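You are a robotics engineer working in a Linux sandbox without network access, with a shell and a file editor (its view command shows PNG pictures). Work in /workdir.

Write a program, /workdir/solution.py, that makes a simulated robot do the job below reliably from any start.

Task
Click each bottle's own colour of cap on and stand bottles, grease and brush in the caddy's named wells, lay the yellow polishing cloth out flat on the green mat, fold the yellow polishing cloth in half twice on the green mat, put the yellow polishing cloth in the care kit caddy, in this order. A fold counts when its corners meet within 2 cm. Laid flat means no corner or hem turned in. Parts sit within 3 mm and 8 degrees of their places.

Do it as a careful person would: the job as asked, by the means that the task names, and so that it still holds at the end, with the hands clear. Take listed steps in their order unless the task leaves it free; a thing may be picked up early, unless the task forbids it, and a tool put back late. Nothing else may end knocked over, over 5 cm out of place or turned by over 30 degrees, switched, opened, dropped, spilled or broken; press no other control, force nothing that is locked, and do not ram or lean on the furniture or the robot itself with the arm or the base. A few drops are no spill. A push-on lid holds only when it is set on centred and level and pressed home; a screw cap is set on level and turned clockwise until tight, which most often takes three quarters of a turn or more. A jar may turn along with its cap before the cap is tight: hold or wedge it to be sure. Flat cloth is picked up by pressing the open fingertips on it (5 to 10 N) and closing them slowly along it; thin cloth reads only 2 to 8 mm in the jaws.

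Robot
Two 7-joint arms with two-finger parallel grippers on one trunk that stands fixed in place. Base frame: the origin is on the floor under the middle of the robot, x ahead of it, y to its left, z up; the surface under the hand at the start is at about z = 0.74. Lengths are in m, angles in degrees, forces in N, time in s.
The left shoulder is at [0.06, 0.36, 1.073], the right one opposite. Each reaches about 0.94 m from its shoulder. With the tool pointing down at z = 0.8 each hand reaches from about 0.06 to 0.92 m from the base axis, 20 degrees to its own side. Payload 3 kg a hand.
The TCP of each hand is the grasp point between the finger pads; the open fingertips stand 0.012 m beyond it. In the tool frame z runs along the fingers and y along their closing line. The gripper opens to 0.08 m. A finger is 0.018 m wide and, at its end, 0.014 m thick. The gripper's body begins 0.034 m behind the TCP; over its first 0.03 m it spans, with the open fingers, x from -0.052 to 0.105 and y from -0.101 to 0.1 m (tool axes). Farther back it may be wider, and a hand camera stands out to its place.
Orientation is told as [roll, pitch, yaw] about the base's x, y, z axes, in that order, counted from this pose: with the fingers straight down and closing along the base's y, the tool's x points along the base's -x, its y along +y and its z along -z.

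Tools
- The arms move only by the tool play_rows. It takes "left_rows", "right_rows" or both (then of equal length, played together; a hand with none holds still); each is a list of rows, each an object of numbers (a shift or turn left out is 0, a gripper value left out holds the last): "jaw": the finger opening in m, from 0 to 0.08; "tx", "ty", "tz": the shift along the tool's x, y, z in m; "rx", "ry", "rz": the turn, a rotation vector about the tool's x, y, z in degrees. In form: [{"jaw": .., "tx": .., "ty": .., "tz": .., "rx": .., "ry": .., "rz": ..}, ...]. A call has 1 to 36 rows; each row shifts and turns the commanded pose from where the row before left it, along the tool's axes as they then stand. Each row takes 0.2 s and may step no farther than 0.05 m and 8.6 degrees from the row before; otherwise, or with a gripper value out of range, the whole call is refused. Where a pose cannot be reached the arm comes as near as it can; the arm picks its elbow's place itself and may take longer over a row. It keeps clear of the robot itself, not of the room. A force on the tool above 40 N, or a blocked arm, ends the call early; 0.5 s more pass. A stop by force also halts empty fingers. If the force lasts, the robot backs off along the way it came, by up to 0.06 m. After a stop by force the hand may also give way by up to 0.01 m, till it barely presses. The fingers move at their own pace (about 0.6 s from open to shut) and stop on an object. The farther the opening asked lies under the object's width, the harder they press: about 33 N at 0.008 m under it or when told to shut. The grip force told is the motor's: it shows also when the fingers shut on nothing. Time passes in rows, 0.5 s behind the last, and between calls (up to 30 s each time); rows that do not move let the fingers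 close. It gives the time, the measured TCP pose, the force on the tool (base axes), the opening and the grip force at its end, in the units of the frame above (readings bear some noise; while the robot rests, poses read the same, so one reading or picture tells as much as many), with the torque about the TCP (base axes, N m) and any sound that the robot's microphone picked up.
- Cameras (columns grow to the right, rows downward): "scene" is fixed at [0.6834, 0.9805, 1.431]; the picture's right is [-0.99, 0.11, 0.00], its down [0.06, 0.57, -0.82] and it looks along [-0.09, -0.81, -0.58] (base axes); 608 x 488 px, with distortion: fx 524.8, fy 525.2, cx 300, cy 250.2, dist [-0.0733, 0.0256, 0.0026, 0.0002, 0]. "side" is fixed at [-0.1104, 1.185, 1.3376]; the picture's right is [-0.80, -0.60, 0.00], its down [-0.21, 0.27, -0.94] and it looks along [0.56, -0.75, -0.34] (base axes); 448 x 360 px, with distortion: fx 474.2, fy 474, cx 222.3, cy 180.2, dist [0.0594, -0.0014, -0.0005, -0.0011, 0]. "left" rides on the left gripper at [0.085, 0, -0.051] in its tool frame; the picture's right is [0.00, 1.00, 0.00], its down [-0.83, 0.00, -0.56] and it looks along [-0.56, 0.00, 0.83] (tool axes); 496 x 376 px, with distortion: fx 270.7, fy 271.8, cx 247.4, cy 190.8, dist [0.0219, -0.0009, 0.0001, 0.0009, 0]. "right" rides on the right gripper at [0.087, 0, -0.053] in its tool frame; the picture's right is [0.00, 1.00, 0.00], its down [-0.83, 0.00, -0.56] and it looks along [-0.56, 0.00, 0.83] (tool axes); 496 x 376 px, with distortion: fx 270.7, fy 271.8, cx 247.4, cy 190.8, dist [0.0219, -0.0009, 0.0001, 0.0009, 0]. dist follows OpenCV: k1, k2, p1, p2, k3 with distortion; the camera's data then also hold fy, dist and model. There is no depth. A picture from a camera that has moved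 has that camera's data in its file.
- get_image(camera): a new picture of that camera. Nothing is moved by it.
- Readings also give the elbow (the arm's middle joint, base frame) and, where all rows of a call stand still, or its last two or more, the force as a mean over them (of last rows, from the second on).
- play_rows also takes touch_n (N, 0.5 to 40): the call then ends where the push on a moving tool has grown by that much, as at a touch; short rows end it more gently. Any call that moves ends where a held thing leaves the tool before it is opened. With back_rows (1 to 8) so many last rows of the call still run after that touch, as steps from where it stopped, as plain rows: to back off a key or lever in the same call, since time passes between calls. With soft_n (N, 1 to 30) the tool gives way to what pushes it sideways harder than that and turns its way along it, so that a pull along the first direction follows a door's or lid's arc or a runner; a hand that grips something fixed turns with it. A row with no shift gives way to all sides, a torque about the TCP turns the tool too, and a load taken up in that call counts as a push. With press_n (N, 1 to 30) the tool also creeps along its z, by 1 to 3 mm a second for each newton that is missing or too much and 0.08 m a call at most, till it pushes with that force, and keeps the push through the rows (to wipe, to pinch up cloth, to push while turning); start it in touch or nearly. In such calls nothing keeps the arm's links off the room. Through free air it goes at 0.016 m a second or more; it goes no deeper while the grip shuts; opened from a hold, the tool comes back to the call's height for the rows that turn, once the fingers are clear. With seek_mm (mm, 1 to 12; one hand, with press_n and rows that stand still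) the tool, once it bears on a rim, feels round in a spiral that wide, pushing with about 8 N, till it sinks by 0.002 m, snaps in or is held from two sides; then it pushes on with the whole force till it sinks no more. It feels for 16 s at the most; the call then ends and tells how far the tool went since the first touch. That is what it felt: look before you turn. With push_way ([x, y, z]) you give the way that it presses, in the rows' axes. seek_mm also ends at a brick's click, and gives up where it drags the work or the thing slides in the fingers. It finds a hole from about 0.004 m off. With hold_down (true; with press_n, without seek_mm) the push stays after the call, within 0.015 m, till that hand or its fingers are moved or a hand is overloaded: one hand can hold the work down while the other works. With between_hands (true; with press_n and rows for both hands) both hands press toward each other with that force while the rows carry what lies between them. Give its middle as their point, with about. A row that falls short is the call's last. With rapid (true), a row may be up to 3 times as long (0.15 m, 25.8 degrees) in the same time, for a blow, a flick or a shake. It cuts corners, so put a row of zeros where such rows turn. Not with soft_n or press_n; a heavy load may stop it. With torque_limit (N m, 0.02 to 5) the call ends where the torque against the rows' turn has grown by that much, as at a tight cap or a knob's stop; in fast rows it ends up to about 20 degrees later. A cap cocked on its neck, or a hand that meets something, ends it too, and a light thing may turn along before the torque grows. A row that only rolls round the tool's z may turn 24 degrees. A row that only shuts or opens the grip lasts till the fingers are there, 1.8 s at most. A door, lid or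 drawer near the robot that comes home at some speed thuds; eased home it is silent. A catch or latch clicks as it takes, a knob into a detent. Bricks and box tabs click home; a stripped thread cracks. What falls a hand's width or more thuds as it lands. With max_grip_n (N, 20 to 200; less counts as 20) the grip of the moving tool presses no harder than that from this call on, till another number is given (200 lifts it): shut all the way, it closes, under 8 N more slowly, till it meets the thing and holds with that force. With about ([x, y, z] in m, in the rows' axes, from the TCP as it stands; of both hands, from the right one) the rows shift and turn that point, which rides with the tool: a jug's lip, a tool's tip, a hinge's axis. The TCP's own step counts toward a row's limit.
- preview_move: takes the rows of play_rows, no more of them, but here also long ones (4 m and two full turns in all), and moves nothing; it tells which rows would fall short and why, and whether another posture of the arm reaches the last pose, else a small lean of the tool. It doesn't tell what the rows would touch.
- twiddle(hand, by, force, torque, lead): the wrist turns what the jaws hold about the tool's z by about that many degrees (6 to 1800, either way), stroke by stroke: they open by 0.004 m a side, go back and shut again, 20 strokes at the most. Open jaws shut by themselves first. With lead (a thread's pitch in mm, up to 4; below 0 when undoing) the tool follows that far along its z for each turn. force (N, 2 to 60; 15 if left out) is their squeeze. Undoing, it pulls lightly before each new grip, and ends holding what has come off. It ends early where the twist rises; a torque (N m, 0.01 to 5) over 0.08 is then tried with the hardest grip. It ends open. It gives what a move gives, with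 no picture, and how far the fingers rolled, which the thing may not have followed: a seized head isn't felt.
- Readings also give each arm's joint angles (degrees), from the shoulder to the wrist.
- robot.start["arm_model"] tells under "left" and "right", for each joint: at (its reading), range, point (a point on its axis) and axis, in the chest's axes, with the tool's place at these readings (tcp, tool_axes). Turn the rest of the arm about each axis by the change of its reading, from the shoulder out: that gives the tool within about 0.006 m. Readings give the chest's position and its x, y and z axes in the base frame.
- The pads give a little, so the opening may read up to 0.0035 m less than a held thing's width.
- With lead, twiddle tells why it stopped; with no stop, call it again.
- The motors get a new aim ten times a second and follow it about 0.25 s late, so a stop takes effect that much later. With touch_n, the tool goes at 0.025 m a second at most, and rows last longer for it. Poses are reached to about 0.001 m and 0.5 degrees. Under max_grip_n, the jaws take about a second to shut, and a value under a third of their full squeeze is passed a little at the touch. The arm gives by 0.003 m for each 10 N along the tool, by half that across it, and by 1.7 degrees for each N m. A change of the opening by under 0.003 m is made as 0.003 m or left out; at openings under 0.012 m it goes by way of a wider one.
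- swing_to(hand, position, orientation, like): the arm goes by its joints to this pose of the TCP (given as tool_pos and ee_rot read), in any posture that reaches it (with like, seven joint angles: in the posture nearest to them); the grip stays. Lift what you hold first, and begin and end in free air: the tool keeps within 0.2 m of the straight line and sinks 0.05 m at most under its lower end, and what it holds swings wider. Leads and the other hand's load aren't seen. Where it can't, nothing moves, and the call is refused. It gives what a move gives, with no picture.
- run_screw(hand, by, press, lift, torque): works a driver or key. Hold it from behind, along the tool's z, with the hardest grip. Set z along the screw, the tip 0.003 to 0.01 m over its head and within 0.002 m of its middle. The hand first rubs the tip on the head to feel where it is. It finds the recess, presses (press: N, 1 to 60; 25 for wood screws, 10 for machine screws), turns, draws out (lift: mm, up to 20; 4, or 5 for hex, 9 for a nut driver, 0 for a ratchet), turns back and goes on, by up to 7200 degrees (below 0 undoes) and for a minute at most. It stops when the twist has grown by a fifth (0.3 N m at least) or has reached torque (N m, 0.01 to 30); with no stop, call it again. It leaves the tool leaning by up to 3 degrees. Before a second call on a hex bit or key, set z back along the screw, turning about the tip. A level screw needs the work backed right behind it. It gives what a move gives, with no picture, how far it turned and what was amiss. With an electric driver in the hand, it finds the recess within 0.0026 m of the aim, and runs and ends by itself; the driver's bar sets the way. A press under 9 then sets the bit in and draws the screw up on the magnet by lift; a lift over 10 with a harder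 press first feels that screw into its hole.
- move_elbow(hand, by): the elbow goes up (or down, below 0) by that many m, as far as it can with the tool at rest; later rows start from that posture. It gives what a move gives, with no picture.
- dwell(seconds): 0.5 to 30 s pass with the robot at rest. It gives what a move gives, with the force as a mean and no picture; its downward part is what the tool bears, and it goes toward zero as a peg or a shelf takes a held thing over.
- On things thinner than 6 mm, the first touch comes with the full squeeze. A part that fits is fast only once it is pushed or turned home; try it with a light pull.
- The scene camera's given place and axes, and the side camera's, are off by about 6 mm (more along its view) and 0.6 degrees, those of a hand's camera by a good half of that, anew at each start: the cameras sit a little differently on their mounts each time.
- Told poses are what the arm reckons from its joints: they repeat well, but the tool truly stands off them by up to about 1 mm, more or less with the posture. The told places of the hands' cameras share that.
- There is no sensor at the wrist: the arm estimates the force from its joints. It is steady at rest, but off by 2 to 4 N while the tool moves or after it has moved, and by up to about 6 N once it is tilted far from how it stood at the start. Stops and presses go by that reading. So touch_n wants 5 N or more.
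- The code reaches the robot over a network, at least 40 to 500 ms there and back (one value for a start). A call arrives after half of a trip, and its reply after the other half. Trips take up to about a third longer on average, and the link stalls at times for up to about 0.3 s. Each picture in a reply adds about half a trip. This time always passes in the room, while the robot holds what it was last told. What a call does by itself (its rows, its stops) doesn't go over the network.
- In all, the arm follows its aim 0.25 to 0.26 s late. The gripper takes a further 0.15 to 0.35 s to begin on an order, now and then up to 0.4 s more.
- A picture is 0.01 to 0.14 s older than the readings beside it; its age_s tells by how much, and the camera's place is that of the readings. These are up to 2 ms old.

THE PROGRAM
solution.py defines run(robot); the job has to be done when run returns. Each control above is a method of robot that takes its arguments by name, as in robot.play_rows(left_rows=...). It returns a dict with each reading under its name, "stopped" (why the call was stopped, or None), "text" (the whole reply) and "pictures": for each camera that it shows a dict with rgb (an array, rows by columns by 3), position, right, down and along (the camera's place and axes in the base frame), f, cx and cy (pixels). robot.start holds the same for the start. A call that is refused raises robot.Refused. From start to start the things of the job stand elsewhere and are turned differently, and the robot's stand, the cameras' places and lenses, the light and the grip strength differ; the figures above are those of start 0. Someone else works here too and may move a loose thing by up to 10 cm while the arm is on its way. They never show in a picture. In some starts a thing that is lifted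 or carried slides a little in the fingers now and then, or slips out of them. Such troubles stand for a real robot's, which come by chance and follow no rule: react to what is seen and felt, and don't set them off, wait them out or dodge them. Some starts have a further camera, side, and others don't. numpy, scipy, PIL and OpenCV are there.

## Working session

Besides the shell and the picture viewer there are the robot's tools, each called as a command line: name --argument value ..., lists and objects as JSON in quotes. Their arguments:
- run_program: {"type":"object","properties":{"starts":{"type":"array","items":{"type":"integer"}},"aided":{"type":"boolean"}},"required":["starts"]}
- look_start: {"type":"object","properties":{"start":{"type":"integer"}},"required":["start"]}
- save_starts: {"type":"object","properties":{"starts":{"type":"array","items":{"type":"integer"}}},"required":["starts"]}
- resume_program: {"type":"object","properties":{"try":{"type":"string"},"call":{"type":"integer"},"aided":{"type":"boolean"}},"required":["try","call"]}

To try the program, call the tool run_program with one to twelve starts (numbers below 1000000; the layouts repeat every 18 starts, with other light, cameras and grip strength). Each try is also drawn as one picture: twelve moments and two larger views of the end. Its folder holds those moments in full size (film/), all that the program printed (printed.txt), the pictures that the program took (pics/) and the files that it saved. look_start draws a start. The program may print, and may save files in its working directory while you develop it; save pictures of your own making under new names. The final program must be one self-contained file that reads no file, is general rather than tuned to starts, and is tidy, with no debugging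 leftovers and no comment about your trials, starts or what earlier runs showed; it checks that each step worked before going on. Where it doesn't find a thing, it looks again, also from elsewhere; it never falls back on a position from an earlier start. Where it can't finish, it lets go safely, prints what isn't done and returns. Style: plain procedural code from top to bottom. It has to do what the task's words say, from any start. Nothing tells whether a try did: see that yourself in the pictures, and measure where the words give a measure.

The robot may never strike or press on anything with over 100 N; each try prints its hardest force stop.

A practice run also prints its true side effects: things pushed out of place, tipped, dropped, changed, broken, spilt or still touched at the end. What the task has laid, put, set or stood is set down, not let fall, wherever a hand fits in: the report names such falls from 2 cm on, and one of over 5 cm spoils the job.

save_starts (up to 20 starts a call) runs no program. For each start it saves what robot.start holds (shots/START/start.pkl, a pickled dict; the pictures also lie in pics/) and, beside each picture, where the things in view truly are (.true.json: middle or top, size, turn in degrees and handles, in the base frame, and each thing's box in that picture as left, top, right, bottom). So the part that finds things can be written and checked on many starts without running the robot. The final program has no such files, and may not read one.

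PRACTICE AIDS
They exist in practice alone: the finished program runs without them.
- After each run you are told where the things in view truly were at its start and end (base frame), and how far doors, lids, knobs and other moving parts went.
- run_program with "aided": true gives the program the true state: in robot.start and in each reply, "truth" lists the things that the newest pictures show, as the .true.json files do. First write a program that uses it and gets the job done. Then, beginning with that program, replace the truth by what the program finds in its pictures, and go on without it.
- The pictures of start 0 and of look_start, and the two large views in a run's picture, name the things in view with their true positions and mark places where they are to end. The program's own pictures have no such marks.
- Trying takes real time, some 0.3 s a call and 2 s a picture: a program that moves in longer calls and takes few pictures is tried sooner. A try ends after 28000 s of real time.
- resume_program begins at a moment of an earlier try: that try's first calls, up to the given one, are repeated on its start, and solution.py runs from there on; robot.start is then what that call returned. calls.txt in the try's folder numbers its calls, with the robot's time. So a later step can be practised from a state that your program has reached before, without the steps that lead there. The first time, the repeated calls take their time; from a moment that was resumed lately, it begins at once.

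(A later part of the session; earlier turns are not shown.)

```bash
cd /workdir && cat src/p2_vision.py
```

```text
# ---------------------------------------------------------------- pictures

def prepared(picture, camera):
    """A picture with its camera's pose as arrays, its colour maps, and the pixels that no finger hides."""
    view = {'camera': camera, 'rgb': balanced(picture['rgb'].astype(np.float32)),
            'told': (np.array(picture['position']), np.array([picture[name] for name in ('right', 'down', 'along')])),
            'lens': np.array([[picture['f'], 0, picture['cx']], [0, picture.get('fy', picture['f']), picture['cy']], [0, 0, 1]]),
            'dist': np.array(picture.get('dist', np.zeros(5)), float)}
    view = mounted(view, mounts.get(camera, np.zeros(6)))
    view.update(colour_maps(view['rgb']), free=np.ones(view['rgb'].shape[:2], np.float32))
    if camera in HANDS:
        pose = measured_pose(camera)
        for box in hand_boxes(width(camera))[len(HAND_BOXES):]:
            view = hiding(view, box_corners(pose, [box]))
    return view


def hiding(view, points, margin=4):
    """The view without the patch that some points span."""
    free, hull = view['free'].copy(), cv2.convexHull(project(view, points).astype(np.int32))
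    cv2.polylines(cv2.fillConvexPoly(free, hull, 0.0), [hull], True, 0.0, 2 * margin)
    return {**view, 'free': free}


def mounted(view, mount):
    """The view with its camera shifted (mm) and turned (degrees) in its own axes."""
    point, axes = view['told']
    turn = Rotation.from_rotvec(mount[3:], degrees=True).as_matrix()
    return {**view, 'at': point + mount[:3] @ axes / 1000, 'axes': turn.T @ axes}


def look(camera):
    return prepared(call('get_image', camera=camera)['pictures'][camera], camera)


def ramp(value, low, high):
    return np.clip((value - low) / (high - low), 0, 1).astype(np.float32)


def balanced(rgb):
    """The picture without the colour cast that its grey things show."""
    pixels = rgb[::4, ::4].reshape(-1, 3)
    top = pixels.max(axis=1)
    grey = (top > 50) & (top < 240) & (pixels.min(axis=1) > 0.68 * top) & (pixels @ [-0.5, 1, -0.5] < 0.07 * top)
    if grey.sum() < 200:
        return rgb
    cast = np.median(pixels[grey] / pixels[grey].mean(axis=1, keepdims=True), axis=0)
    glare = ramp(rgb.min(axis=2, keepdims=True), 225, 250)
    return rgb / (cast + glare * (cast.min() - cast))


def colour_maps(rgb):
    """For each colour of the job, how surely each pixel has it (0 to 1)."""
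    r, g, b = cv2.GaussianBlur(rgb, (0, 0), 0.7).transpose(2, 0, 1)
    top, low = np.maximum(np.maximum(r, g), b) + 10, np.minimum(np.minimum(r, g), b)
    redness = (r - g) / np.maximum(r - b, 1)
    warm = ramp((r - b) / top, 0.25, 0.45)
    greenness = g - (r + b) / 2
    greenish = ramp(greenness / top, 0.07, 0.13) * ramp((g - np.maximum(r, b)) / top, 0.0, 0.06)
    of_mat = greenness[(greenish > 0.9) & (greenness < 0.22 * top)]
    glaring = ramp(greenness / (np.percentile(of_mat, 80) if len(of_mat) > 3000 else 20), 1.25, 1.55)
    return {'blue': ramp((b - np.maximum(r, 0.9 * g)) / np.minimum(top, 150), 0.14, 0.32), 'mat': greenish,
            'green': greenish * np.maximum(ramp(greenness / top, 0.235, 0.3), glaring),
            'yellow': warm * ramp(redness, 0.46, 0.41) * ramp((g - b) / top, 0.22, 0.32),
            'wood': warm * ramp(redness, 0.36, 0.41) * ramp(redness, 0.64, 0.58),
            'orange': warm * ramp(redness, 0.58, 0.64),
            'grey': ramp((top - 10 - low) / top, 0.3, 0.2), 'light': np.log(low + 10),
            'cream': np.log(low + 10) + 1.5 * np.clip(np.log((r + 10) / (b + 10)), -0.1, 0.1)}


def project(view, points):
    local = (np.asarray(points, float) - view['at']) @ view['axes'].T
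    x, y = np.moveaxis(local[..., :2] / np.maximum(local[..., 2:], 1e-3), -1, 0)
    k1, k2, p1, p2, k3 = view['dist']
    r2 = np.minimum(x * x + y * y, 4.0)
    gain = 1 + k1 * r2 + k2 * r2 ** 2 + k3 * r2 ** 3
    bent = np.stack([x * gain + 2 * p1 * x * y + p2 * (r2 + 2 * x * x), y * gain + p1 * (r2 + 2 * y * y) + 2 * p2 * x * y], -1)
    return np.clip(bent * np.diag(view['lens'])[:2] + view['lens'][:2, 2], -2000, 2000)


def on_level(view, pixels, z):
    """Where the rays through some pixels meet the level z."""
    flat = cv2.undistortPoints(np.asarray(pixels, float).reshape(-1, 1, 2), view['lens'], view['dist']).reshape(-1, 2)
    rays = np.column_stack([flat, np.ones(len(flat))]) @ view['axes']
    return view['at'][:2] + rays[:, :2] * (np.reshape(z, (-1, 1)) - view['at'][2]) / np.minimum(rays[:, 2:], -1e-3)


def make_grid(middle, yaw, half_length, half_width, cell):
    """Level points in rows and columns; the columns advance along the yaw."""
    along, across = (np.arange(-round(half / cell), round(half / cell) + 1) * cell for half in (half_length, half_width))
    return middle[:2] + along[None, :, None] * heading(yaw) + across[:, None, None] * heading(yaw + 90)


def grid_points(grid, cells):
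    return grid[0, 0] + np.asarray(cells, float) @ np.array([grid[0, 1] - grid[0, 0], grid[1, 0] - grid[0, 0]])


def grid_cells(grid, points):
    return (points - grid[0, 0]) @ np.linalg.inv(np.array([grid[0, 1] - grid[0, 0], grid[1, 0] - grid[0, 0]]))


def from_above(view, grid, z, *names):
    """The named maps of a view as they would look from straight above, if all lay on the level z."""
    pixels = project(view, np.dstack([grid, np.full(grid.shape[:2], z)])).astype(np.float32)
    return [cv2.remap(view[name], pixels, None, cv2.INTER_LINEAR) for name in names]


def disc(radius):
    return cv2.getStructuringElement(cv2.MORPH_ELLIPSE, (2 * radius + 1, 2 * radius + 1))


def blobs(mask, least=1):
    """The connected patches of a mask, largest first, each as its cells (column, row)."""
    count, labels, stats, _ = cv2.connectedComponentsWithStats(mask.astype(np.uint8))
    order = [k for k in 1 + np.argsort(-stats[1:count, cv2.CC_STAT_AREA]) if stats[k, cv2.CC_STAT_AREA] >= least]
    return [np.argwhere(labels == k)[:, ::-1] for k in order[:40]]


def rectangle(points):
    """Middle, yaw of the long side, length and breadth of the least rectangle round some points."""
    middle, (a, b), yaw = cv2.minAreaRect((points * 1000).astype(np.float32))
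    return np.array(middle) / 1000, yaw if a >= b else yaw + 90, max(a, b) / 1000, min(a, b) / 1000


# ---------------------------------------------------------------- finding the mat, the wall and the caddy

def find_mat(views):
    """The mat's middle and the yaw of its long side, pointing away from the robot; None if it isn't seen."""
    grid = make_grid(np.array([0.65, 0.0]), 0, 0.6, 1.0, 0.004)
    best = None
    for view in views:
        green = cv2.morphologyEx((from_above(view, grid, MAT_TOP, 'mat')[0] > 0.5).astype(np.uint8), cv2.MORPH_OPEN, disc(7))
        for cells in blobs(green, 3000)[:1]:
            middle, yaw, length, breadth = rectangle(grid_points(grid, cells))
            error = abs(length - MAT_SIZE[0]) + abs(breadth - MAT_SIZE[1]) + (0 if view['camera'] in HANDS else 0.015)
            yaw = angle_of(middle) + wrap(yaw - angle_of(middle), 180)
            if error < 0.12 and (best is None or error < best[0]):
                best = error, middle + (MAT_SIZE[0] - length) / 2 * heading(yaw), yaw
    return best and best[1:]


def find_wall(views):
    """The v of the bench's back edge: the first long step in brightness behind the mat."""
    grid = make_grid(bench_point(-0.1, -0.55), world['mat_yaw'], 0.4, 0.2, 0.004)
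    edges = []
    for view in views:
        light, free, grey = from_above(view, grid, TABLE, 'light', 'free', 'grey')
        clear = cv2.erode((free * grey > 0.5).astype(np.uint8), disc(3)) > 0
        steps = np.where(clear, cv2.Sobel(cv2.GaussianBlur(light, (0, 0), 1.5), -1, 0, 1) / 8, np.nan)
        profile = np.array([abs(np.nanmedian(row)) if np.isfinite(row).sum() > 30 else 0.0 for row in steps])
        strong = np.flatnonzero(profile > max(0.012, 0.5 * profile.max()))
        if len(strong):
            edges.append(bench_coords(grid[strong[-1], 0])[1] - 0.005)
    return float(np.median(edges)) if edges else None


def find_words(view, middle, reach):
    """White words on a dark ground near a point: for each its pixel, its place and its length."""
    grid = make_grid(middle, 0, reach, reach, 0.0006)
    light, free, grey = from_above(view, grid, CADDY_TOP, 'light', 'free', 'grey')
    ground = cv2.morphologyEx(cv2.GaussianBlur(light, (0, 0), 1.0), cv2.MORPH_OPEN, disc(12))
    shine = np.clip(np.exp(light - ground) - 1.2, 0, None) * (grey > 0.3)
    letters = (shine > np.maximum(0.3, 0.3 * cv2.dilate(shine, disc(8)))).astype(np.uint8)
    inside = cv2.erode((free > 0.5).astype(np.uint8), disc(4))
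    words = []
    for cells in blobs(cv2.morphologyEx(letters, cv2.MORPH_CLOSE, disc(4)), 300):
        place, yaw, length, breadth = rectangle(grid_points(grid, cells))
        if 0.018 < length < 0.07 and 0.005 < breadth < 0.018 and inside[cells[:, 1], cells[:, 0]].all():
            place = grid_points(grid, cells.mean(axis=0))
            words.append({'pixel': project(view, at_height(place, CADDY_TOP)), 'yaw': yaw, 'length': length, 'breadth': breadth})
    return words


def caddy_points(caddy, local):
    """Points of the caddy (u along its row of wells, v toward its tray) in the base frame."""
    return caddy[:2] + np.asarray(local)[..., :2] @ np.array([heading(caddy[2]), heading(caddy[2] + 90)])


def find_caddy(view, near, reach=0.25):
    """The caddy's x, y and yaw from its labels, with the pairs (label, pixel) behind them; or None."""
    words = find_words(view, near, reach)
    pairs = [(k, word, on_level(view, word['pixel'], label[2])[0]) for word in words for k, label in enumerate(LABELS)
             if abs(word['length'] - label[3]) < 0.003 and abs(word['breadth'] - label[4]) < 0.003]
    best = None
    for (k1, word1, at1), (k2, word2, at2) in itertools.combinations(pairs, 2):
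        if k1 == k2 or abs(distance(at1, at2) - distance(LABELS[k1], LABELS[k2])) > 0.004:
            continue
        yaw = angle_of(at2 - at1) - angle_of(LABELS[k2] - LABELS[k1])
        caddy = np.array([*(at1 - caddy_points([0, 0, yaw], LABELS[k1])), yaw])
        agree = [(k, word, at) for k, word, at in pairs
                 if distance(at, caddy_points(caddy, LABELS[k])) < 0.005 and abs(wrap(word['yaw'] - yaw, 180)) < 12]
        score = len(agree) - 50 * sum(abs(word['length'] - LABELS[k, 3]) for k, word, _ in agree)
        if 'caddy' in world:
            score += 0.8 * (abs(wrap(yaw - world['caddy'][2])) < 40)
        if score > 2.4 and (best is None or score > best[0]):
            best = score, caddy, agree
    if best is None:
        return None
    _, caddy, agree = best
    labels, places = LABELS[[k for k, _, _ in agree]], np.array([at for _, _, at in agree])
    caddy = least_squares(lambda guess: 1000 * (caddy_points(guess, labels) - places).ravel(), caddy, loss='soft_l1').x
    return caddy, [(k, word['pixel']) for k, word, _ in agree]


def fit_mount(sightings, caddy):
    """How a hand's camera sits on its mount, from several views of the labels; also the mean miss in mm."""
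    def misses(unknown):
        found = [1000 * (on_level(mounted(view, unknown[:6]), [pixel for _, pixel in seen], LABELS[[k for k, _ in seen], 2])
                         - caddy_points(unknown[6:] * [0.001, 0.001, 1], LABELS[[k for k, _ in seen]])).ravel()
                 for view, seen in sightings]
        return np.concatenate(found + [0.3 * unknown[:6] / [3, 3, 3, 0.35, 0.35, 0.35]])
    fit = least_squares(misses, np.concatenate([np.zeros(6), caddy * [1000, 1000, 1]]), loss='soft_l1', f_scale=0.4)
    return fit.x[:6], np.abs(fit.fun[:-6]).mean()


# ---------------------------------------------------------------- finding the parts

def outline(name, section, yaw):
    """Points round a stretch of a part, given as pairs of height and radius, about the middle of its foot."""
    if name == 'brush':
        flat = np.array([[a, b] for a in np.linspace(-0.03, 0.03, 7) for b in (-0.01, 0.01)]) @ np.array([heading(yaw), heading(yaw + 90)])
        return np.array([[*point, z] for z, _ in section for point in flat])
    return np.array([[*(radius * heading(angle)), z] for z, radius in section for angle in range(0, 360, 15)])


def stencil(view, grid, level, name, foot, yaw):
    """Weights that add up to 1 where the part's colour should show and to -1 on a band round the part."""
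    canvas = np.zeros(grid.shape[:2], np.uint8)
    for coloured, section in sections(name):
        rays = foot + outline(name, section, yaw) - view['at']
        cells = grid_cells(grid, view['at'][:2] + rays[:, :2] * (level - view['at'][2]) / rays[:, 2:])
        cv2.fillConvexPoly(canvas, cv2.convexHull(np.round(cells * 16).astype(np.int32)), 2 if coloured else 1, shift=4)
    band = (cv2.dilate(canvas, disc(round(0.004 / distance(grid[0, 0], grid[0, 1])))) > 0) & (canvas == 0)
    return ((canvas == 2) / max((canvas == 2).sum(), 1) - band / max(band.sum(), 1)).astype(np.float32)


def sections(name):
    """A part's stretches from the foot up, each with whether it bears the part's colour."""
    part = PARTS[name]
    if world['capped'].get(name):
        return part['sections'] + [(True, [(part['seat'], CAP_RADIUS), (part['seat'] + CAP_HEIGHT, CAP_RADIUS)])]
    return part['sections']


def skin(name, foot, yaw):
    """Points all over a part."""
    profile = np.array([level for _, section in sections(name) for level in section])
    heights = np.linspace(0, profile[-1, 0], 12)
    return foot + outline(name, np.column_stack([heights, np.interp(heights, *profile[np.argsort(profile[:, 0])].T)]), yaw)


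def part_height(name):
    return sections(name)[-1][1][-1][0]


def fit_lid(view, foot, reach, cell):
    """Seeks the grease tub's pale round lid by its edge. Gives how well it fits (0 to 1), the foot and a yaw."""
    radius, level = grip_width('grease') / 2, foot[2] + part_height('grease')
    grid = make_grid(foot, 0, reach + radius + 0.004, reach + radius + 0.004, cell)
    cream, free, grey = from_above(view, grid, level, 'cream', 'free', 'grey')
    blur = max(0.8 * cell, (view['at'][2] - level) / view['lens'][0, 0])
    slopes = np.array(np.gradient(cv2.GaussianBlur(cream, (0, 0), blur / cell), cell))[::-1]
    slopes *= cv2.erode(free, disc(1 + round(2 * blur / cell))) / np.hypot(np.linalg.norm(slopes, axis=0), 0.02 / blur)
    offsets = make_grid(np.zeros(2), 0, radius + 0.004, radius + 0.004, cell).transpose(2, 0, 1)
    spans = np.linalg.norm(offsets, axis=0) + 1e-9
    ring, inside = np.exp(-0.5 * ((spans - radius) / blur) ** 2), spans < radius - 0.002
    scores = sum(cv2.matchTemplate(slope.astype(np.float32), (-offset / spans * ring / ring.sum()).astype(np.float32), cv2.TM_CCORR)
                 for slope, offset in zip(slopes, offsets))
    scores *= ramp(cv2.matchTemplate(grey, (inside / inside.sum()).astype(np.float32), cv2.TM_CCORR), 0.4, 0.7)
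    near_best = np.clip(scores - scores.max() + 0.03, 0, None)
    row, column = (np.average(index, weights=near_best) - size // 2 for index, size in zip(np.indices(scores.shape), scores.shape))
    return float(scores.max()), foot + [column * cell, row * cell, 0], 0.0


def fit_part(view, name, foot, yaw=0.0, reach=0.008, cell=0.0005):
    """Slides a part's stencil over a view. Gives how well it fits at best (0 to 1), the foot and the yaw."""
    if name == 'grease':
        return fit_lid(view, foot, reach, cell)
    level = foot[2] + 0.8 * part_height(name)
    slant = distance(foot, view['at']) / max(view['at'][2] - foot[2] - part_height(name), 0.03)
    half = 0.045 + part_height(name) * min(slant, 1.5)
    yaws = yaw + np.arange(-6.0, 6.1, 1.0) if name == 'brush' else [0.0]
    for _ in range(2):
        grid = make_grid(foot, 0, half + reach, half + reach, cell)
        colour, free = from_above(view, grid, level, PARTS[name]['colour'], 'free')
        margin = round(reach / cell)
        inner = grid[margin:-margin, margin:-margin]
        scores = np.array([cv2.matchTemplate(colour * free, stencil(view, inner, level, name, foot, turn), cv2.TM_CCORR)
                           for turn in yaws])
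        near_best = np.clip(scores - scores.max() + 0.01, 0, None)
        turn, row, column = (np.average(index, weights=near_best) for index in np.indices(scores.shape))
        foot, yaw = foot + [(column - margin) * cell, (row - margin) * cell, 0], float(np.interp(turn, range(len(yaws)), yaws))
        reach, yaws = 4 * cell, yaw + np.arange(-2.0, 2.1, 0.5) if name == 'brush' else [0.0]
    return float(scores.max()), foot, yaw


def view_middle(view):
    """The point of the bench in the middle of what a hand's camera sees past the fingers."""
    return on_level(view, [[view['lens'][0, 2], 0.35 * len(view['free'])]], TABLE)[0]


def find_part(view, name):
    """The best fit of a part in a view; None if it isn't there."""
    if name == 'grease':
        guesses = [fit_lid(view, at_height(view_middle(view), TABLE), 0.33, 0.002)[1:]]
    else:
        mask = cv2.morphologyEx((view[PARTS[name]['colour']] * view['free'] > 0.5).astype(np.uint8), cv2.MORPH_OPEN, disc(1))
        level = TABLE + 0.8 * PARTS[name].get('seat', part_height(name))
        boxes = [rectangle(on_level(view, pixels, level)) for pixels in blobs(mask, 25)]
        guesses = [(middle, yaw) for middle, yaw, length, _ in boxes if length < 0.13]
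    fits = [fit_part(view, name, at_height(middle, floor_at(middle)), yaw, 0.02, 0.001) for middle, yaw in guesses if on_bench(middle)]
    fits = [fit_part(view, name, at_height(foot, floor_at(foot)), yaw, 0.003) for score, foot, yaw in fits if score > 0.4]
    best = max(fits, key=lambda fit: fit[0], default=None)
    if best and name == 'grease':
        expected = name in world['parts'] and distance(best[1], world['parts'][name][0]) < 0.015
        return best if best[0] > (0.72 if expected else 0.82) else None
    return best if best and best[0] > 0.55 else None


def on_bench(point, beyond=0.05):
    u, v = bench_coords(point)
    return -0.7 < u < 0.25 and world['wall'] < v < MAT_SIZE[1] / 2 + beyond


def caddy_coords(points):
    caddy = world['caddy']
    return (np.asarray(points)[..., :2] - caddy[:2]) @ np.array([heading(caddy[2]), heading(caddy[2] + 90)]).T


def floor_at(point):
    """The height of what a part would stand on at a point."""
    if 'caddy' in world and (np.abs(caddy_coords(point)) < CADDY_SIZE / 2).all():
        return CADDY_FLOOR
    return MAT_TOP if (np.abs(bench_coords(point)) < MAT_SIZE / 2).all() else TABLE


# ---------------------------------------------------------------- finding the cloth

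def find_cloth(view, level=CLOTH_LEVEL):
    """The cloth's outline (anticlockwise, a point every 2 mm), its area, middle and corners; None if it isn't seen."""
    grid = make_grid(view_middle(view), 0, 0.4, 0.4, 0.001)
    yellow, free = from_above(view, grid, level, 'yellow', 'free')
    mask = cv2.morphologyEx((yellow * free > 0.5).astype(np.uint8), cv2.MORPH_CLOSE, disc(1))
    contours = cv2.findContours(cv2.morphologyEx(mask, cv2.MORPH_OPEN, disc(1)), cv2.RETR_EXTERNAL, cv2.CHAIN_APPROX_NONE)[0]
    contour = max(contours, key=cv2.contourArea, default=None)
    if contour is None or cv2.contourArea(contour) < 2000:
        return None
    cells = contour[::1 if cv2.contourArea(contour, True) > 0 else -1, 0].astype(float)
    cells = np.mean([np.roll(cells, k, axis=0) for k in (-1, 0, 1)], axis=0)
    way = np.cumsum(np.linalg.norm(cells - np.roll(cells, 1, axis=0), axis=1))
    cells = np.column_stack([np.interp(np.arange(0, way[-1], 2), way, axis, period=way[-1]) for axis in cells.T])
    clear = cv2.erode((free > 0.5).astype(np.uint8), disc(4), borderValue=0)[tuple(np.round(cells).astype(int).T[::-1])] > 0
    moments, points = cv2.moments(contour), grid_points(grid, cells)
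    return {'outline': points, 'whole': clear.all(), 'area': moments['m00'] * 1e-6, 'corners': find_corners(points, clear),
            'middle': grid_points(grid, [moments['m10'] / moments['m00'], moments['m01'] / moments['m00']])}


def fit_line(points):
    """A point of the line through some points, its direction from the first to the last, and their scatter round it."""
    _, spread, axes = np.linalg.svd(points - points.mean(axis=0))
    return points.mean(axis=0), axes[0] * np.sign(axes[0] @ (points[-1] - points[0])), spread[1] / np.sqrt(len(points))


def find_corners(outline, clear):
    """The tips of an outline, each with how much it looks like a corner of the cloth itself: square, sharp and straight."""
    ahead, behind = ((np.roll(outline, k, axis=0) - outline).T for k in (-8, 8))
    angles = (angle_of(behind) - angle_of(ahead)) % 360
    corners = []
    for k in np.flatnonzero((angles < 145) & (angles <= np.min([np.roll(angles, k) for k in range(-7, 8)], axis=0))):
        if clear[np.arange(k - 8, k + 9) % len(clear)].all():
            (a, first, bent_a), (b, second, bent_b) = (fit_line(outline[(k + way * np.arange(2, 14)) % len(outline)]) for way in (1, -1))
            angle = (angle_of(second) - angle_of(first)) % 360
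            meet = a + first * np.linalg.lstsq(np.column_stack([first, -second]), b - a, rcond=None)[0][0]
            blunt = np.linalg.norm(outline - meet, axis=1).min()
            flaws = ((angle - 90) / 22) ** 2 + (max(blunt - 0.0012, 0) / 0.002) ** 2 + ((bent_a + bent_b) / 0.0015) ** 2
            corners.append({'kind': 'corner', 'at': meet if blunt < 0.004 else outline[k], 'inward': heading(angle_of(first) + angle / 2),
                            'quality': float(np.exp(-flaws / 2)), 'index': k})
    return corners


def hem_flaws(cloth, a, b):
    """How little the outline, going anticlockwise from one tip to another, looks like one whole hem; under 5 it does."""
    line, outline = angle_of(b['at'] - a['at']), np.roll(cloth['outline'], -a['index'], axis=0)
    bend = np.abs((outline[:(b['index'] - a['index']) % len(outline)] - a['at']) @ heading(line + 90)).max()
    skews = wrap(np.array([angle_of(a['inward']) - 45, angle_of(b['inward']) - 135]) - line)
    return ((distance(a['at'], b['at']) - SIDE) / 0.012) ** 2 + (bend / 0.016) ** 2 + ((skews / 16) ** 2).sum() + 2 - a['quality'] - b['quality']


def tip_of(outline, near, outward, reach, pull=0.0):
    """The point of an outline, within a reach of some place, that lies farthest in a direction; None if there is none.

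    With some pull, the point of a straight stretch is the one abreast of the place.
    """
    points = outline[np.linalg.norm(outline - near, axis=1) < reach]
    return points[(points @ outward - pull * np.abs((points - near) @ [-outward[1], outward[0]])).argmax()] if len(points) else None


def spot_again(view, spot, eye):
    """Where a spot on the cloth's edge lies that was first seen from an eye. It may stand up, so it is sought along that first ray."""
    cloth, foot, options = find_cloth(view), at_height(spot['at'], CLOTH_LEVEL), []
    for rise in np.arange(0.0, 0.04, 0.002) if cloth else ():
        place = on_level(view, project(view, foot + rise * (eye - foot) / (eye - foot)[2]), CLOTH_LEVEL)[0]
        tip = tip_of(cloth['outline'], place, -spot['inward'], 0.015, 0.4)
        if tip is not None:
            options.append((distance(tip, place) + 0.15 * rise, on_level(view, project(view, at_height(tip, CLOTH_LEVEL)), CLOTH_LEVEL + rise)[0]))
    if not options:
        raise Trouble('the cloth is not where it was seen')
    return cheapest(options)[1]


def box_tips(cloth):
    """The four corners, anticlockwise, of a cloth that is roughly a rectangle; the first two share a short side."""
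    middle, yaw, _, _ = rectangle(cloth['outline'])
    return [{'kind': 'corner', 'at': tip_of(cloth['outline'], middle, heading(angle), 1.0), 'inward': -heading(angle)}
            for angle in yaw + np.arange(-45, 270, 90)]


def square_corners(cloth):
    """Where the four hems of a cloth that lies nearly flat would meet, anticlockwise, each with how far the outline falls short of it."""
    points, (middle, yaw, _, _) = cloth['outline'], rectangle(cloth['outline'])
    offsets, angles = points - middle, yaw + np.arange(0, 360, 90)
    hems = [fit_line(points[(offsets @ heading(angle) > 0.08) & (np.abs(offsets @ heading(angle + 90)) < 0.11)]) for angle in angles]
    meets = [a + first * np.linalg.lstsq(np.column_stack([first, -second]), b - a, rcond=None)[0][0]
             for (a, first, _), (b, second, _) in zip(hems, hems[1:] + hems[:1])]
    return [{'at': meet, 'inward': unit(middle - meet), 'short': np.linalg.norm(points - meet, axis=1).min()} for meet in meets]
```

```bash
cd /workdir && cat src/p3_parts.py
```

```text
# ---------------------------------------------------------------- looking about

def viewpoint(hand, target, span, yaws=range(-90, 91, 30), tilts=(-20, -10, 0, 10, 20, 30)):
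    """The cost and the pose of a hand whose camera looks at a point from a span away; None if there is none."""
    options = []
    for turn, tilt in itertools.product(yaws, tilts):
        axes = tool_axes(tilted(target, bearing(hand, target) + turn, tilt))
        pose = tilted(target - axes @ (span * SIGHT_LINE + CAMERA_AT), bearing(hand, target) + turn, tilt)
        if can_reach(hand, pose) and distance(pose, shoulder(hand)) > 0.25 and room_gap(pose) > 0.03 and unhindered(hand, pose):
            options.append(((tilt - tilts[0]) / 20 + abs(turn) / 60 + 2 * distance(pose, shoulder(hand)), pose))
    return cheapest(options)


def look_at(target, span, hands=HANDS, **choices):
    """Takes a picture of a point with the hand that does it most easily."""
    options = [(option, hand) for hand in hands for option in [viewpoint(hand, target, span, **choices)] if option]
    if not options:
        raise Trouble('no camera can be brought over that place')
    (_, pose), hand = min(options, key=lambda option: option[0][0])
    travel(hand, pose, CARRY_Z if hand in world['held'] else TRAVEL_Z, jaw=None if hand in world['held'] else 0.08)
    return look(hand)


def note_heaps(view):
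    """Keeps a height map of the crumpled fabric on the bench."""
    free, *colours = from_above(view, world['heap_grid'], TABLE + 0.02, 'free', *world['heaps'])
    seen = (free > 0.5) & (np.linalg.norm(world['heap_grid'] - view['at'][:2], axis=2) < 1.2 * (view['at'][2] - TABLE))
    for heights, colour in zip(world['heaps'].values(), colours):
        mask = cv2.morphologyEx((colour > 0.5).astype(np.uint8), cv2.MORPH_CLOSE, disc(2))
        mask = cv2.morphologyEx(mask, cv2.MORPH_OPEN, disc(1))
        heights[seen] = np.minimum(0.012 * cv2.distanceTransform(mask, cv2.DIST_L2, 3), 0.065)[seen]


def note_things(view, wanted=None):
    """Takes in where a view shows the caddy and the loose parts. Gives the names of those seen."""
    seen = set()
    if view['camera'] in world['held']:
        view = hiding(view, skin(*held_part(view['camera'])), 8)
    found = find_caddy(view, view_middle(view), min(view['at'][2] - TABLE, 0.33))
    if found:
        world['caddy'] = found[0]
        world['parts'].update({name: well_place(name) for name in world['stowed']})
        seen.add('caddy')
    for name in PARTS:
        gone = name in world['stowed'] or name in [held[0] for held in world['held'].values()]
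        if not gone and not world['capped'].get(name.removesuffix(' cap') if name.endswith(' cap') else None):
            fit = find_part(view, name)
            if fit and (fit[0] > 0.7 or name == wanted or name not in world['parts']):
                world['parts'][name] = fit[1:]
                seen.add(name)
        if name in world['parts'] and (name in seen or name in world['stowed']):
            view = hiding(view, skin(name, *world['parts'][name]))
    return seen


def search(*names):
    """Looks over the bench, from more and more places, till the named things have all been seen."""
    missing = set(names)
    hands = [hand for hand in HANDS if hand in world['held']] or HANDS
    for count, (u, v, span) in enumerate(LOOKOUTS):
        try:
            view = look_at(bench_point(u, v), span, hands)
        except Trouble as trouble:
            print(f'Could not look at the bench from one place: {trouble}.')
            continue
        note_heaps(view)
        missing -= note_things(view)
        if not missing and (count or len(names) == 1):
            return
    raise Trouble('could not find the ' + ' or the '.join(sorted(missing)))


def calibrate(hand):
    """Learns how a hand's camera sits on its mount by looking at the caddy's labels from several sides."""
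    sightings = []
    for turn, span in ((0, 0.27), (-70, 0.2), (-150, 0.24), (70, 0.2)):
        target = at_height(caddy_points(world['caddy'], (0.0, -0.035)), CADDY_TOP)
        turns = [(turn + slack) * (1 if hand == 'left' else -1) for slack in (0, 20, -20)]
        if viewpoint(hand, target, span, turns, (0, 10)):
            view = look_at(target, span, [hand], yaws=turns, tilts=(0, 10))
            found = find_caddy(view, target)
            if found:
                world['caddy'] = found[0]
                sightings.append((view, found[1]))
    mount, error = fit_mount(sightings, world['caddy']) if len(sightings) > 2 else (None, np.inf)
    if error > 0.7:
        raise Trouble('the views of the caddy do not agree')
    mounts[hand] = mount


def clutter(*but):
    """Points on everything that stands on the bench, but for the named parts and heaps."""
    local = make_grid(np.zeros(2), 0, *CADDY_SIZE / 2, 0.009).reshape(-1, 2)
    local = local[np.abs(local - TRAY).max(axis=1) > 0.083]
    points = [np.column_stack([caddy_points(world['caddy'], local), np.full(len(local), CADDY_TOP)])]
    points += [skin(name, *place) for name, place in world['parts'].items() if name not in but]
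    points += [np.dstack([world['heap_grid'], TABLE + heights])[heights > 0]
               for colour, heights in world['heaps'].items() if colour not in but]
    return np.concatenate(points)


# ---------------------------------------------------------------- handling the parts

def well_place(name):
    return at_height(caddy_points(world['caddy'], WELLS[name]), CADDY_FLOOR), world['caddy'][2] + 90


def seat_place(bottle):
    return world['parts'][bottle][0] + [0, 0, PARTS[bottle]['seat']], 0.0


def grip_height(name):
    """How far above its foot a part is gripped: a capped bottle by its cap, an open one under its shoulder."""
    if 'seat' in PARTS[name] and not world['capped'].get(name):
        return part_height(name) - 0.028
    return 0.0345 if name in ('brush', 'grease') else part_height(name) - 0.003


def grip_width(name):
    return 2 * (CAP_RADIUS if world['capped'].get(name) else PARTS[name]['sections'][0][1][0][1])


def pose_for(hand, name, place, slack, tilts=(0,), but=()):
    """The cost and the pose of a hand that holds a part at a place, with some slack in its jaws; or None."""
    foot, yaw = place
    yaws = (yaw, yaw + 180) if name == 'brush' else world['mat_yaw'] + np.arange(0, 360, 10)
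    heights = [world['held'][hand][1]] if hand in world['held'] else grip_height(name) + np.array([0.0, 0.0045])
    points, own = clutter(name, *but), skin(name, foot, yaw)
    return cheapest((cost + rank, pose) for rank, height in enumerate(heights)
                    for cost, pose in poses_at(hand, foot + [0, 0, height], yaws, grip_width(name) + slack, points, tilts, own))


def held_part(hand):
    """The name, foot and yaw of the part in a hand."""
    name, height = world['held'][hand][:2]
    return name, measured(hand)[0] - [0, 0, height], aims[hand][3]


def hover(hand, pose):
    travel(hand, make_pose(at_height(pose, CARRY_Z if hand in world['held'] else TRAVEL_Z - 0.02), pose[3], pose[4:]),
           CARRY_Z if hand in world['held'] else TRAVEL_Z, jaw=None if hand in world['held'] else 0.06)


def aim_at(hand, wanted, plan):
    """Hovers over a planned pose and looks again, till the plan stands. Gives the pose and the last view."""
    for _ in range(4):
        option = plan()
        if option is None:
            raise Trouble(f'the {hand} hand has no way to the {wanted}')
        hover(hand, option[1])
        view = look(hand)
        note_heaps(hiding(view, skin(*held_part(hand)), 8) if hand in world['held'] else view)
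        check_hold(hand)
        if wanted not in note_things(view, wanted):
            search(wanted)
            continue
        option = plan()
        if option and distance(option[1], aims[hand]) < 0.02 and abs(option[1][3] - aims[hand][3]) < 25:
            return option[1], view
    raise Trouble(f'the {wanted} is not where it was seen')


def check_hold(hand):
    if hand in world['held'] and abs(width(hand) - world['held'][hand][2]) > 0.004:
        raise Trouble(f"the {world['held'][hand][0]} has slipped")


def come_over(hand, pose, clear):
    move(hand, make_pose(at_height(pose, aims[hand][2]), pose[3], pose[4:]), shifted(pose, dz=clear), step=0.025)


def lower(hand, pose, clear, beyond, force=5):
    """Goes down to some way above a pose, then on past it till something is touched. Gives how far above it that was."""
    come_over(hand, pose, clear)
    move(hand, shifted(pose, dz=-beyond), step=0.004, touch_n=force)
    return measured(hand)[0][2] - pose[2]


def pick(hand, name, tilts=(0,)):
    pose, _ = aim_at(hand, name, lambda: pose_for(hand, name, world['parts'][name], 0.016, tilts))
    foot = world['parts'][name][0]
    set_jaws([hand], grip_width(name) + 0.016)
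    if lower(hand, pose, part_height(name) - grip_height(name) + TIP + 0.006, 0.0, 7) > 0.003:
        raise Trouble(f'the fingers met something over the {name}')
    set_jaws([hand], 0.0, max_grip_n=40)
    if abs(width(hand) - grip_width(name)) > 0.004:
        raise Trouble(f'the {name} is not in the fingers')
    world['held'][hand] = name, measured(hand)[0][2] - foot[2], width(hand), pose[4:] @ heading(pose[3])
    del world['parts'][name]
    move(hand, shifted(pose, dz=0.03), step=0.015)
    check_hold(hand)


def let_go(hand):
    """Opens the fingers a little and draws the hand straight up."""
    name, foot, yaw = held_part(hand)
    set_jaws([hand], min(width(hand) + 0.012, 0.08))
    del world['held'][hand]
    if name in loose_parts():
        world['parts'][name] = foot, yaw
    move(hand, shifted(aims[hand], dz=0.03), lifted(hand, shifted(aims[hand], dz=0.03), TRAVEL_Z), step=0.025)


def free_spot(hand, name, tilt, for_hands):
    """A pose in which to set a part down with room round it, where the given hands can take it again."""
    spots = make_grid(bench_point(-0.18, -0.09), world['mat_yaw'], 0.2, 0.18, 0.02).reshape(-1, 2)
    points = clutter(name)
    room = np.array([np.linalg.norm(points[:, :2] - spot, axis=1).min() for spot in spots])
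    far = np.array([max(distance(spot, shoulder(other)) for other in for_hands) for spot in spots])
    for spot in spots[np.argsort(3 * np.maximum(far - 0.76, 0) + 0.05 * far - np.minimum(room, 0.09))]:
        level = all(floor_at(spot + 0.025 * heading(angle)) == floor_at(spot) != CADDY_FLOOR for angle in range(0, 360, 45))
        option = level and pose_for(hand, name, (at_height(spot, floor_at(spot)), bearing(hand, spot)), 0.016, (tilt,))
        if option:
            return option[1]
    raise Trouble(f'there is no room for the {name}')


def set_down(hand, for_hands):
    name, _, _, tilt = world['held'][hand]
    pose = free_spot(hand, name, tilt, for_hands)
    hover(hand, pose)
    check_hold(hand)
    lower(hand, pose, 0.02, 0.008)
    let_go(hand)


def hand_for(name, place, but=()):
    """The hand that can take a part to a place. Moves it, or a bottle in its way, if neither can as things stand."""
    for _ in range(4):
        takes = {hand: pose_for(hand, name, world['parts'][name], 0.016) for hand in HANDS}
        puts = {hand: pose_for(hand, name, place(), 0.012, but=but) for hand in HANDS}
        costs = {hand: takes[hand][0] + puts[hand][0] for hand in HANDS if takes[hand] and puts[hand]}
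        if costs:
            return min(costs, key=costs.get)
        foot = world['parts'][name][0]
        near = [bottle for bottle in BOTTLES if bottle != name and bottle not in world['stowed']
                and distance(world['parts'][bottle][0], foot) < 0.1]
        if but and any(takes.values()):
            shift(but[0], [hand for hand in HANDS if takes[hand]][:1])
        elif near and not any(takes.values()):
            shift(min(near, key=lambda bottle: distance(world['parts'][bottle][0], foot)), ['left'])
        else:
            shift(name, [hand for hand in HANDS if puts[hand]][:1] or HANDS)
    raise Trouble(f'no hand can take the {name} to its place')


def shift(name, for_hands):
    """Moves a part to a free spot within easy reach of the given hands."""
    tilts = (0, 10, -10, 20, -20, -30)
    takes = {hand: pose_for(hand, name, world['parts'][name], 0.016, tilts) for hand in HANDS}
    costs = {hand: takes[hand][0] + 2 * (hand not in for_hands) for hand in HANDS if takes[hand]}
    if not costs:
        raise Trouble(f'no hand can get at the {name}')
    hand = min(costs, key=costs.get)
    pick(hand, name, tilts)
    set_down(hand, for_hands)


def click_cap(bottle):
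    cap = bottle + ' cap'
    hand = hand_for(cap, lambda: seat_place(bottle), [bottle])
    pick(hand, cap)
    pose, _ = aim_at(hand, bottle, lambda: pose_for(hand, cap, seat_place(bottle), 0.012, but=[bottle]))
    above = lower(hand, pose, 0.025, 0.004)
    if above > 0.006:
        raise Trouble(f'the {cap} stopped on the nozzle')
    if 'snap' not in readings['text']:
        move(hand, shifted(pose, dz=-0.01), step=0.002, touch_n=18)
    if 'snap' not in readings['text']:
        raise Trouble(f'the {cap} did not click')
    world['capped'][bottle] = True
    let_go(hand)


def into_well(hand, name):
    """Lowers the held part into its well, feeling for it if the part meets the rim. Tells whether it is in."""
    depth = CADDY_TOP - CADDY_FLOOR
    pose, _ = aim_at(hand, 'caddy', lambda: pose_for(hand, name, well_place(name), 0.012))
    come_over(hand, pose, depth + (0.05 if name in ('brush', 'grease') else 0.02))
    note_things(look(hand))
    check_hold(hand)
    foot, yaw = well_place(name)
    pose = make_pose(at_height(foot, pose[2]), pose[3] + (name == 'brush') * wrap(yaw - pose[3], 180))
    come_over(hand, pose, depth + 0.008)
    if move(hand, shifted(pose, dz=depth - 0.005), step=0.0015, touch_n=5):
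        call('play_rows', **{hand + '_rows': [{}] * 3}, press_n=7, seek_mm=4)
        aims[hand] = measured_pose(hand)
    move(hand, make_pose(at_height(aims[hand], pose[2] - 0.004), pose[3]), step=0.004, touch_n=6)
    return measured(hand)[0][2] < pose[2] + 0.006


def stand_in_well(name):
    hand = hand_for(name, lambda: well_place(name))
    pick(hand, name)
    if not any(into_well(hand, name) for _ in range(3)):
        raise Trouble(f'the {name} does not go into its well')
    let_go(hand)
    world['stowed'].add(name)
    view = look(hand)
    note_things(view)
    score, foot, _ = fit_part(view, name, *well_place(name))
    if score < 0.45 or distance(foot, well_place(name)[0]) > 0.004:
        world['stowed'].remove(name)
        raise Trouble(f'the {name} does not stand in its well')


def back_off():
    """Parts the hands a little and raises them, the left one first, in case the arms hinder each other."""
    for hand in HANDS:
        try:
            move(hand, lifted(hand, shifted(aims[hand], *0.03 * unit((shoulder(hand) - shoulder(OTHER[hand]))[:2])), aims[hand][2] + 0.04), step=0.015)
        except Trouble as trouble:
            print(f'The {hand} arm could not back off: {trouble}.')


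def recover():
    """After a mishap: sets down what is held, and brings the empty hands up."""
    aims.update({hand: measured_pose(hand) for hand in HANDS})
    put_cloth_down()
    for hand in HANDS:
        if hand in world['held']:
            set_jaws([hand], 0.0)
        if hand in world['held'] and width(hand) > 0.008:
            world['held'][hand] = (*world['held'][hand][:2], width(hand), world['held'][hand][3])
            set_down(hand, [hand])
        world['held'].pop(hand, None)
        if aims[hand][2] < TRAVEL_Z - 0.03:
            set_jaws([hand], min(width(hand) + 0.015, 0.08))
            move(hand, lifted(hand, aims[hand], TRAVEL_Z), step=0.02)
```

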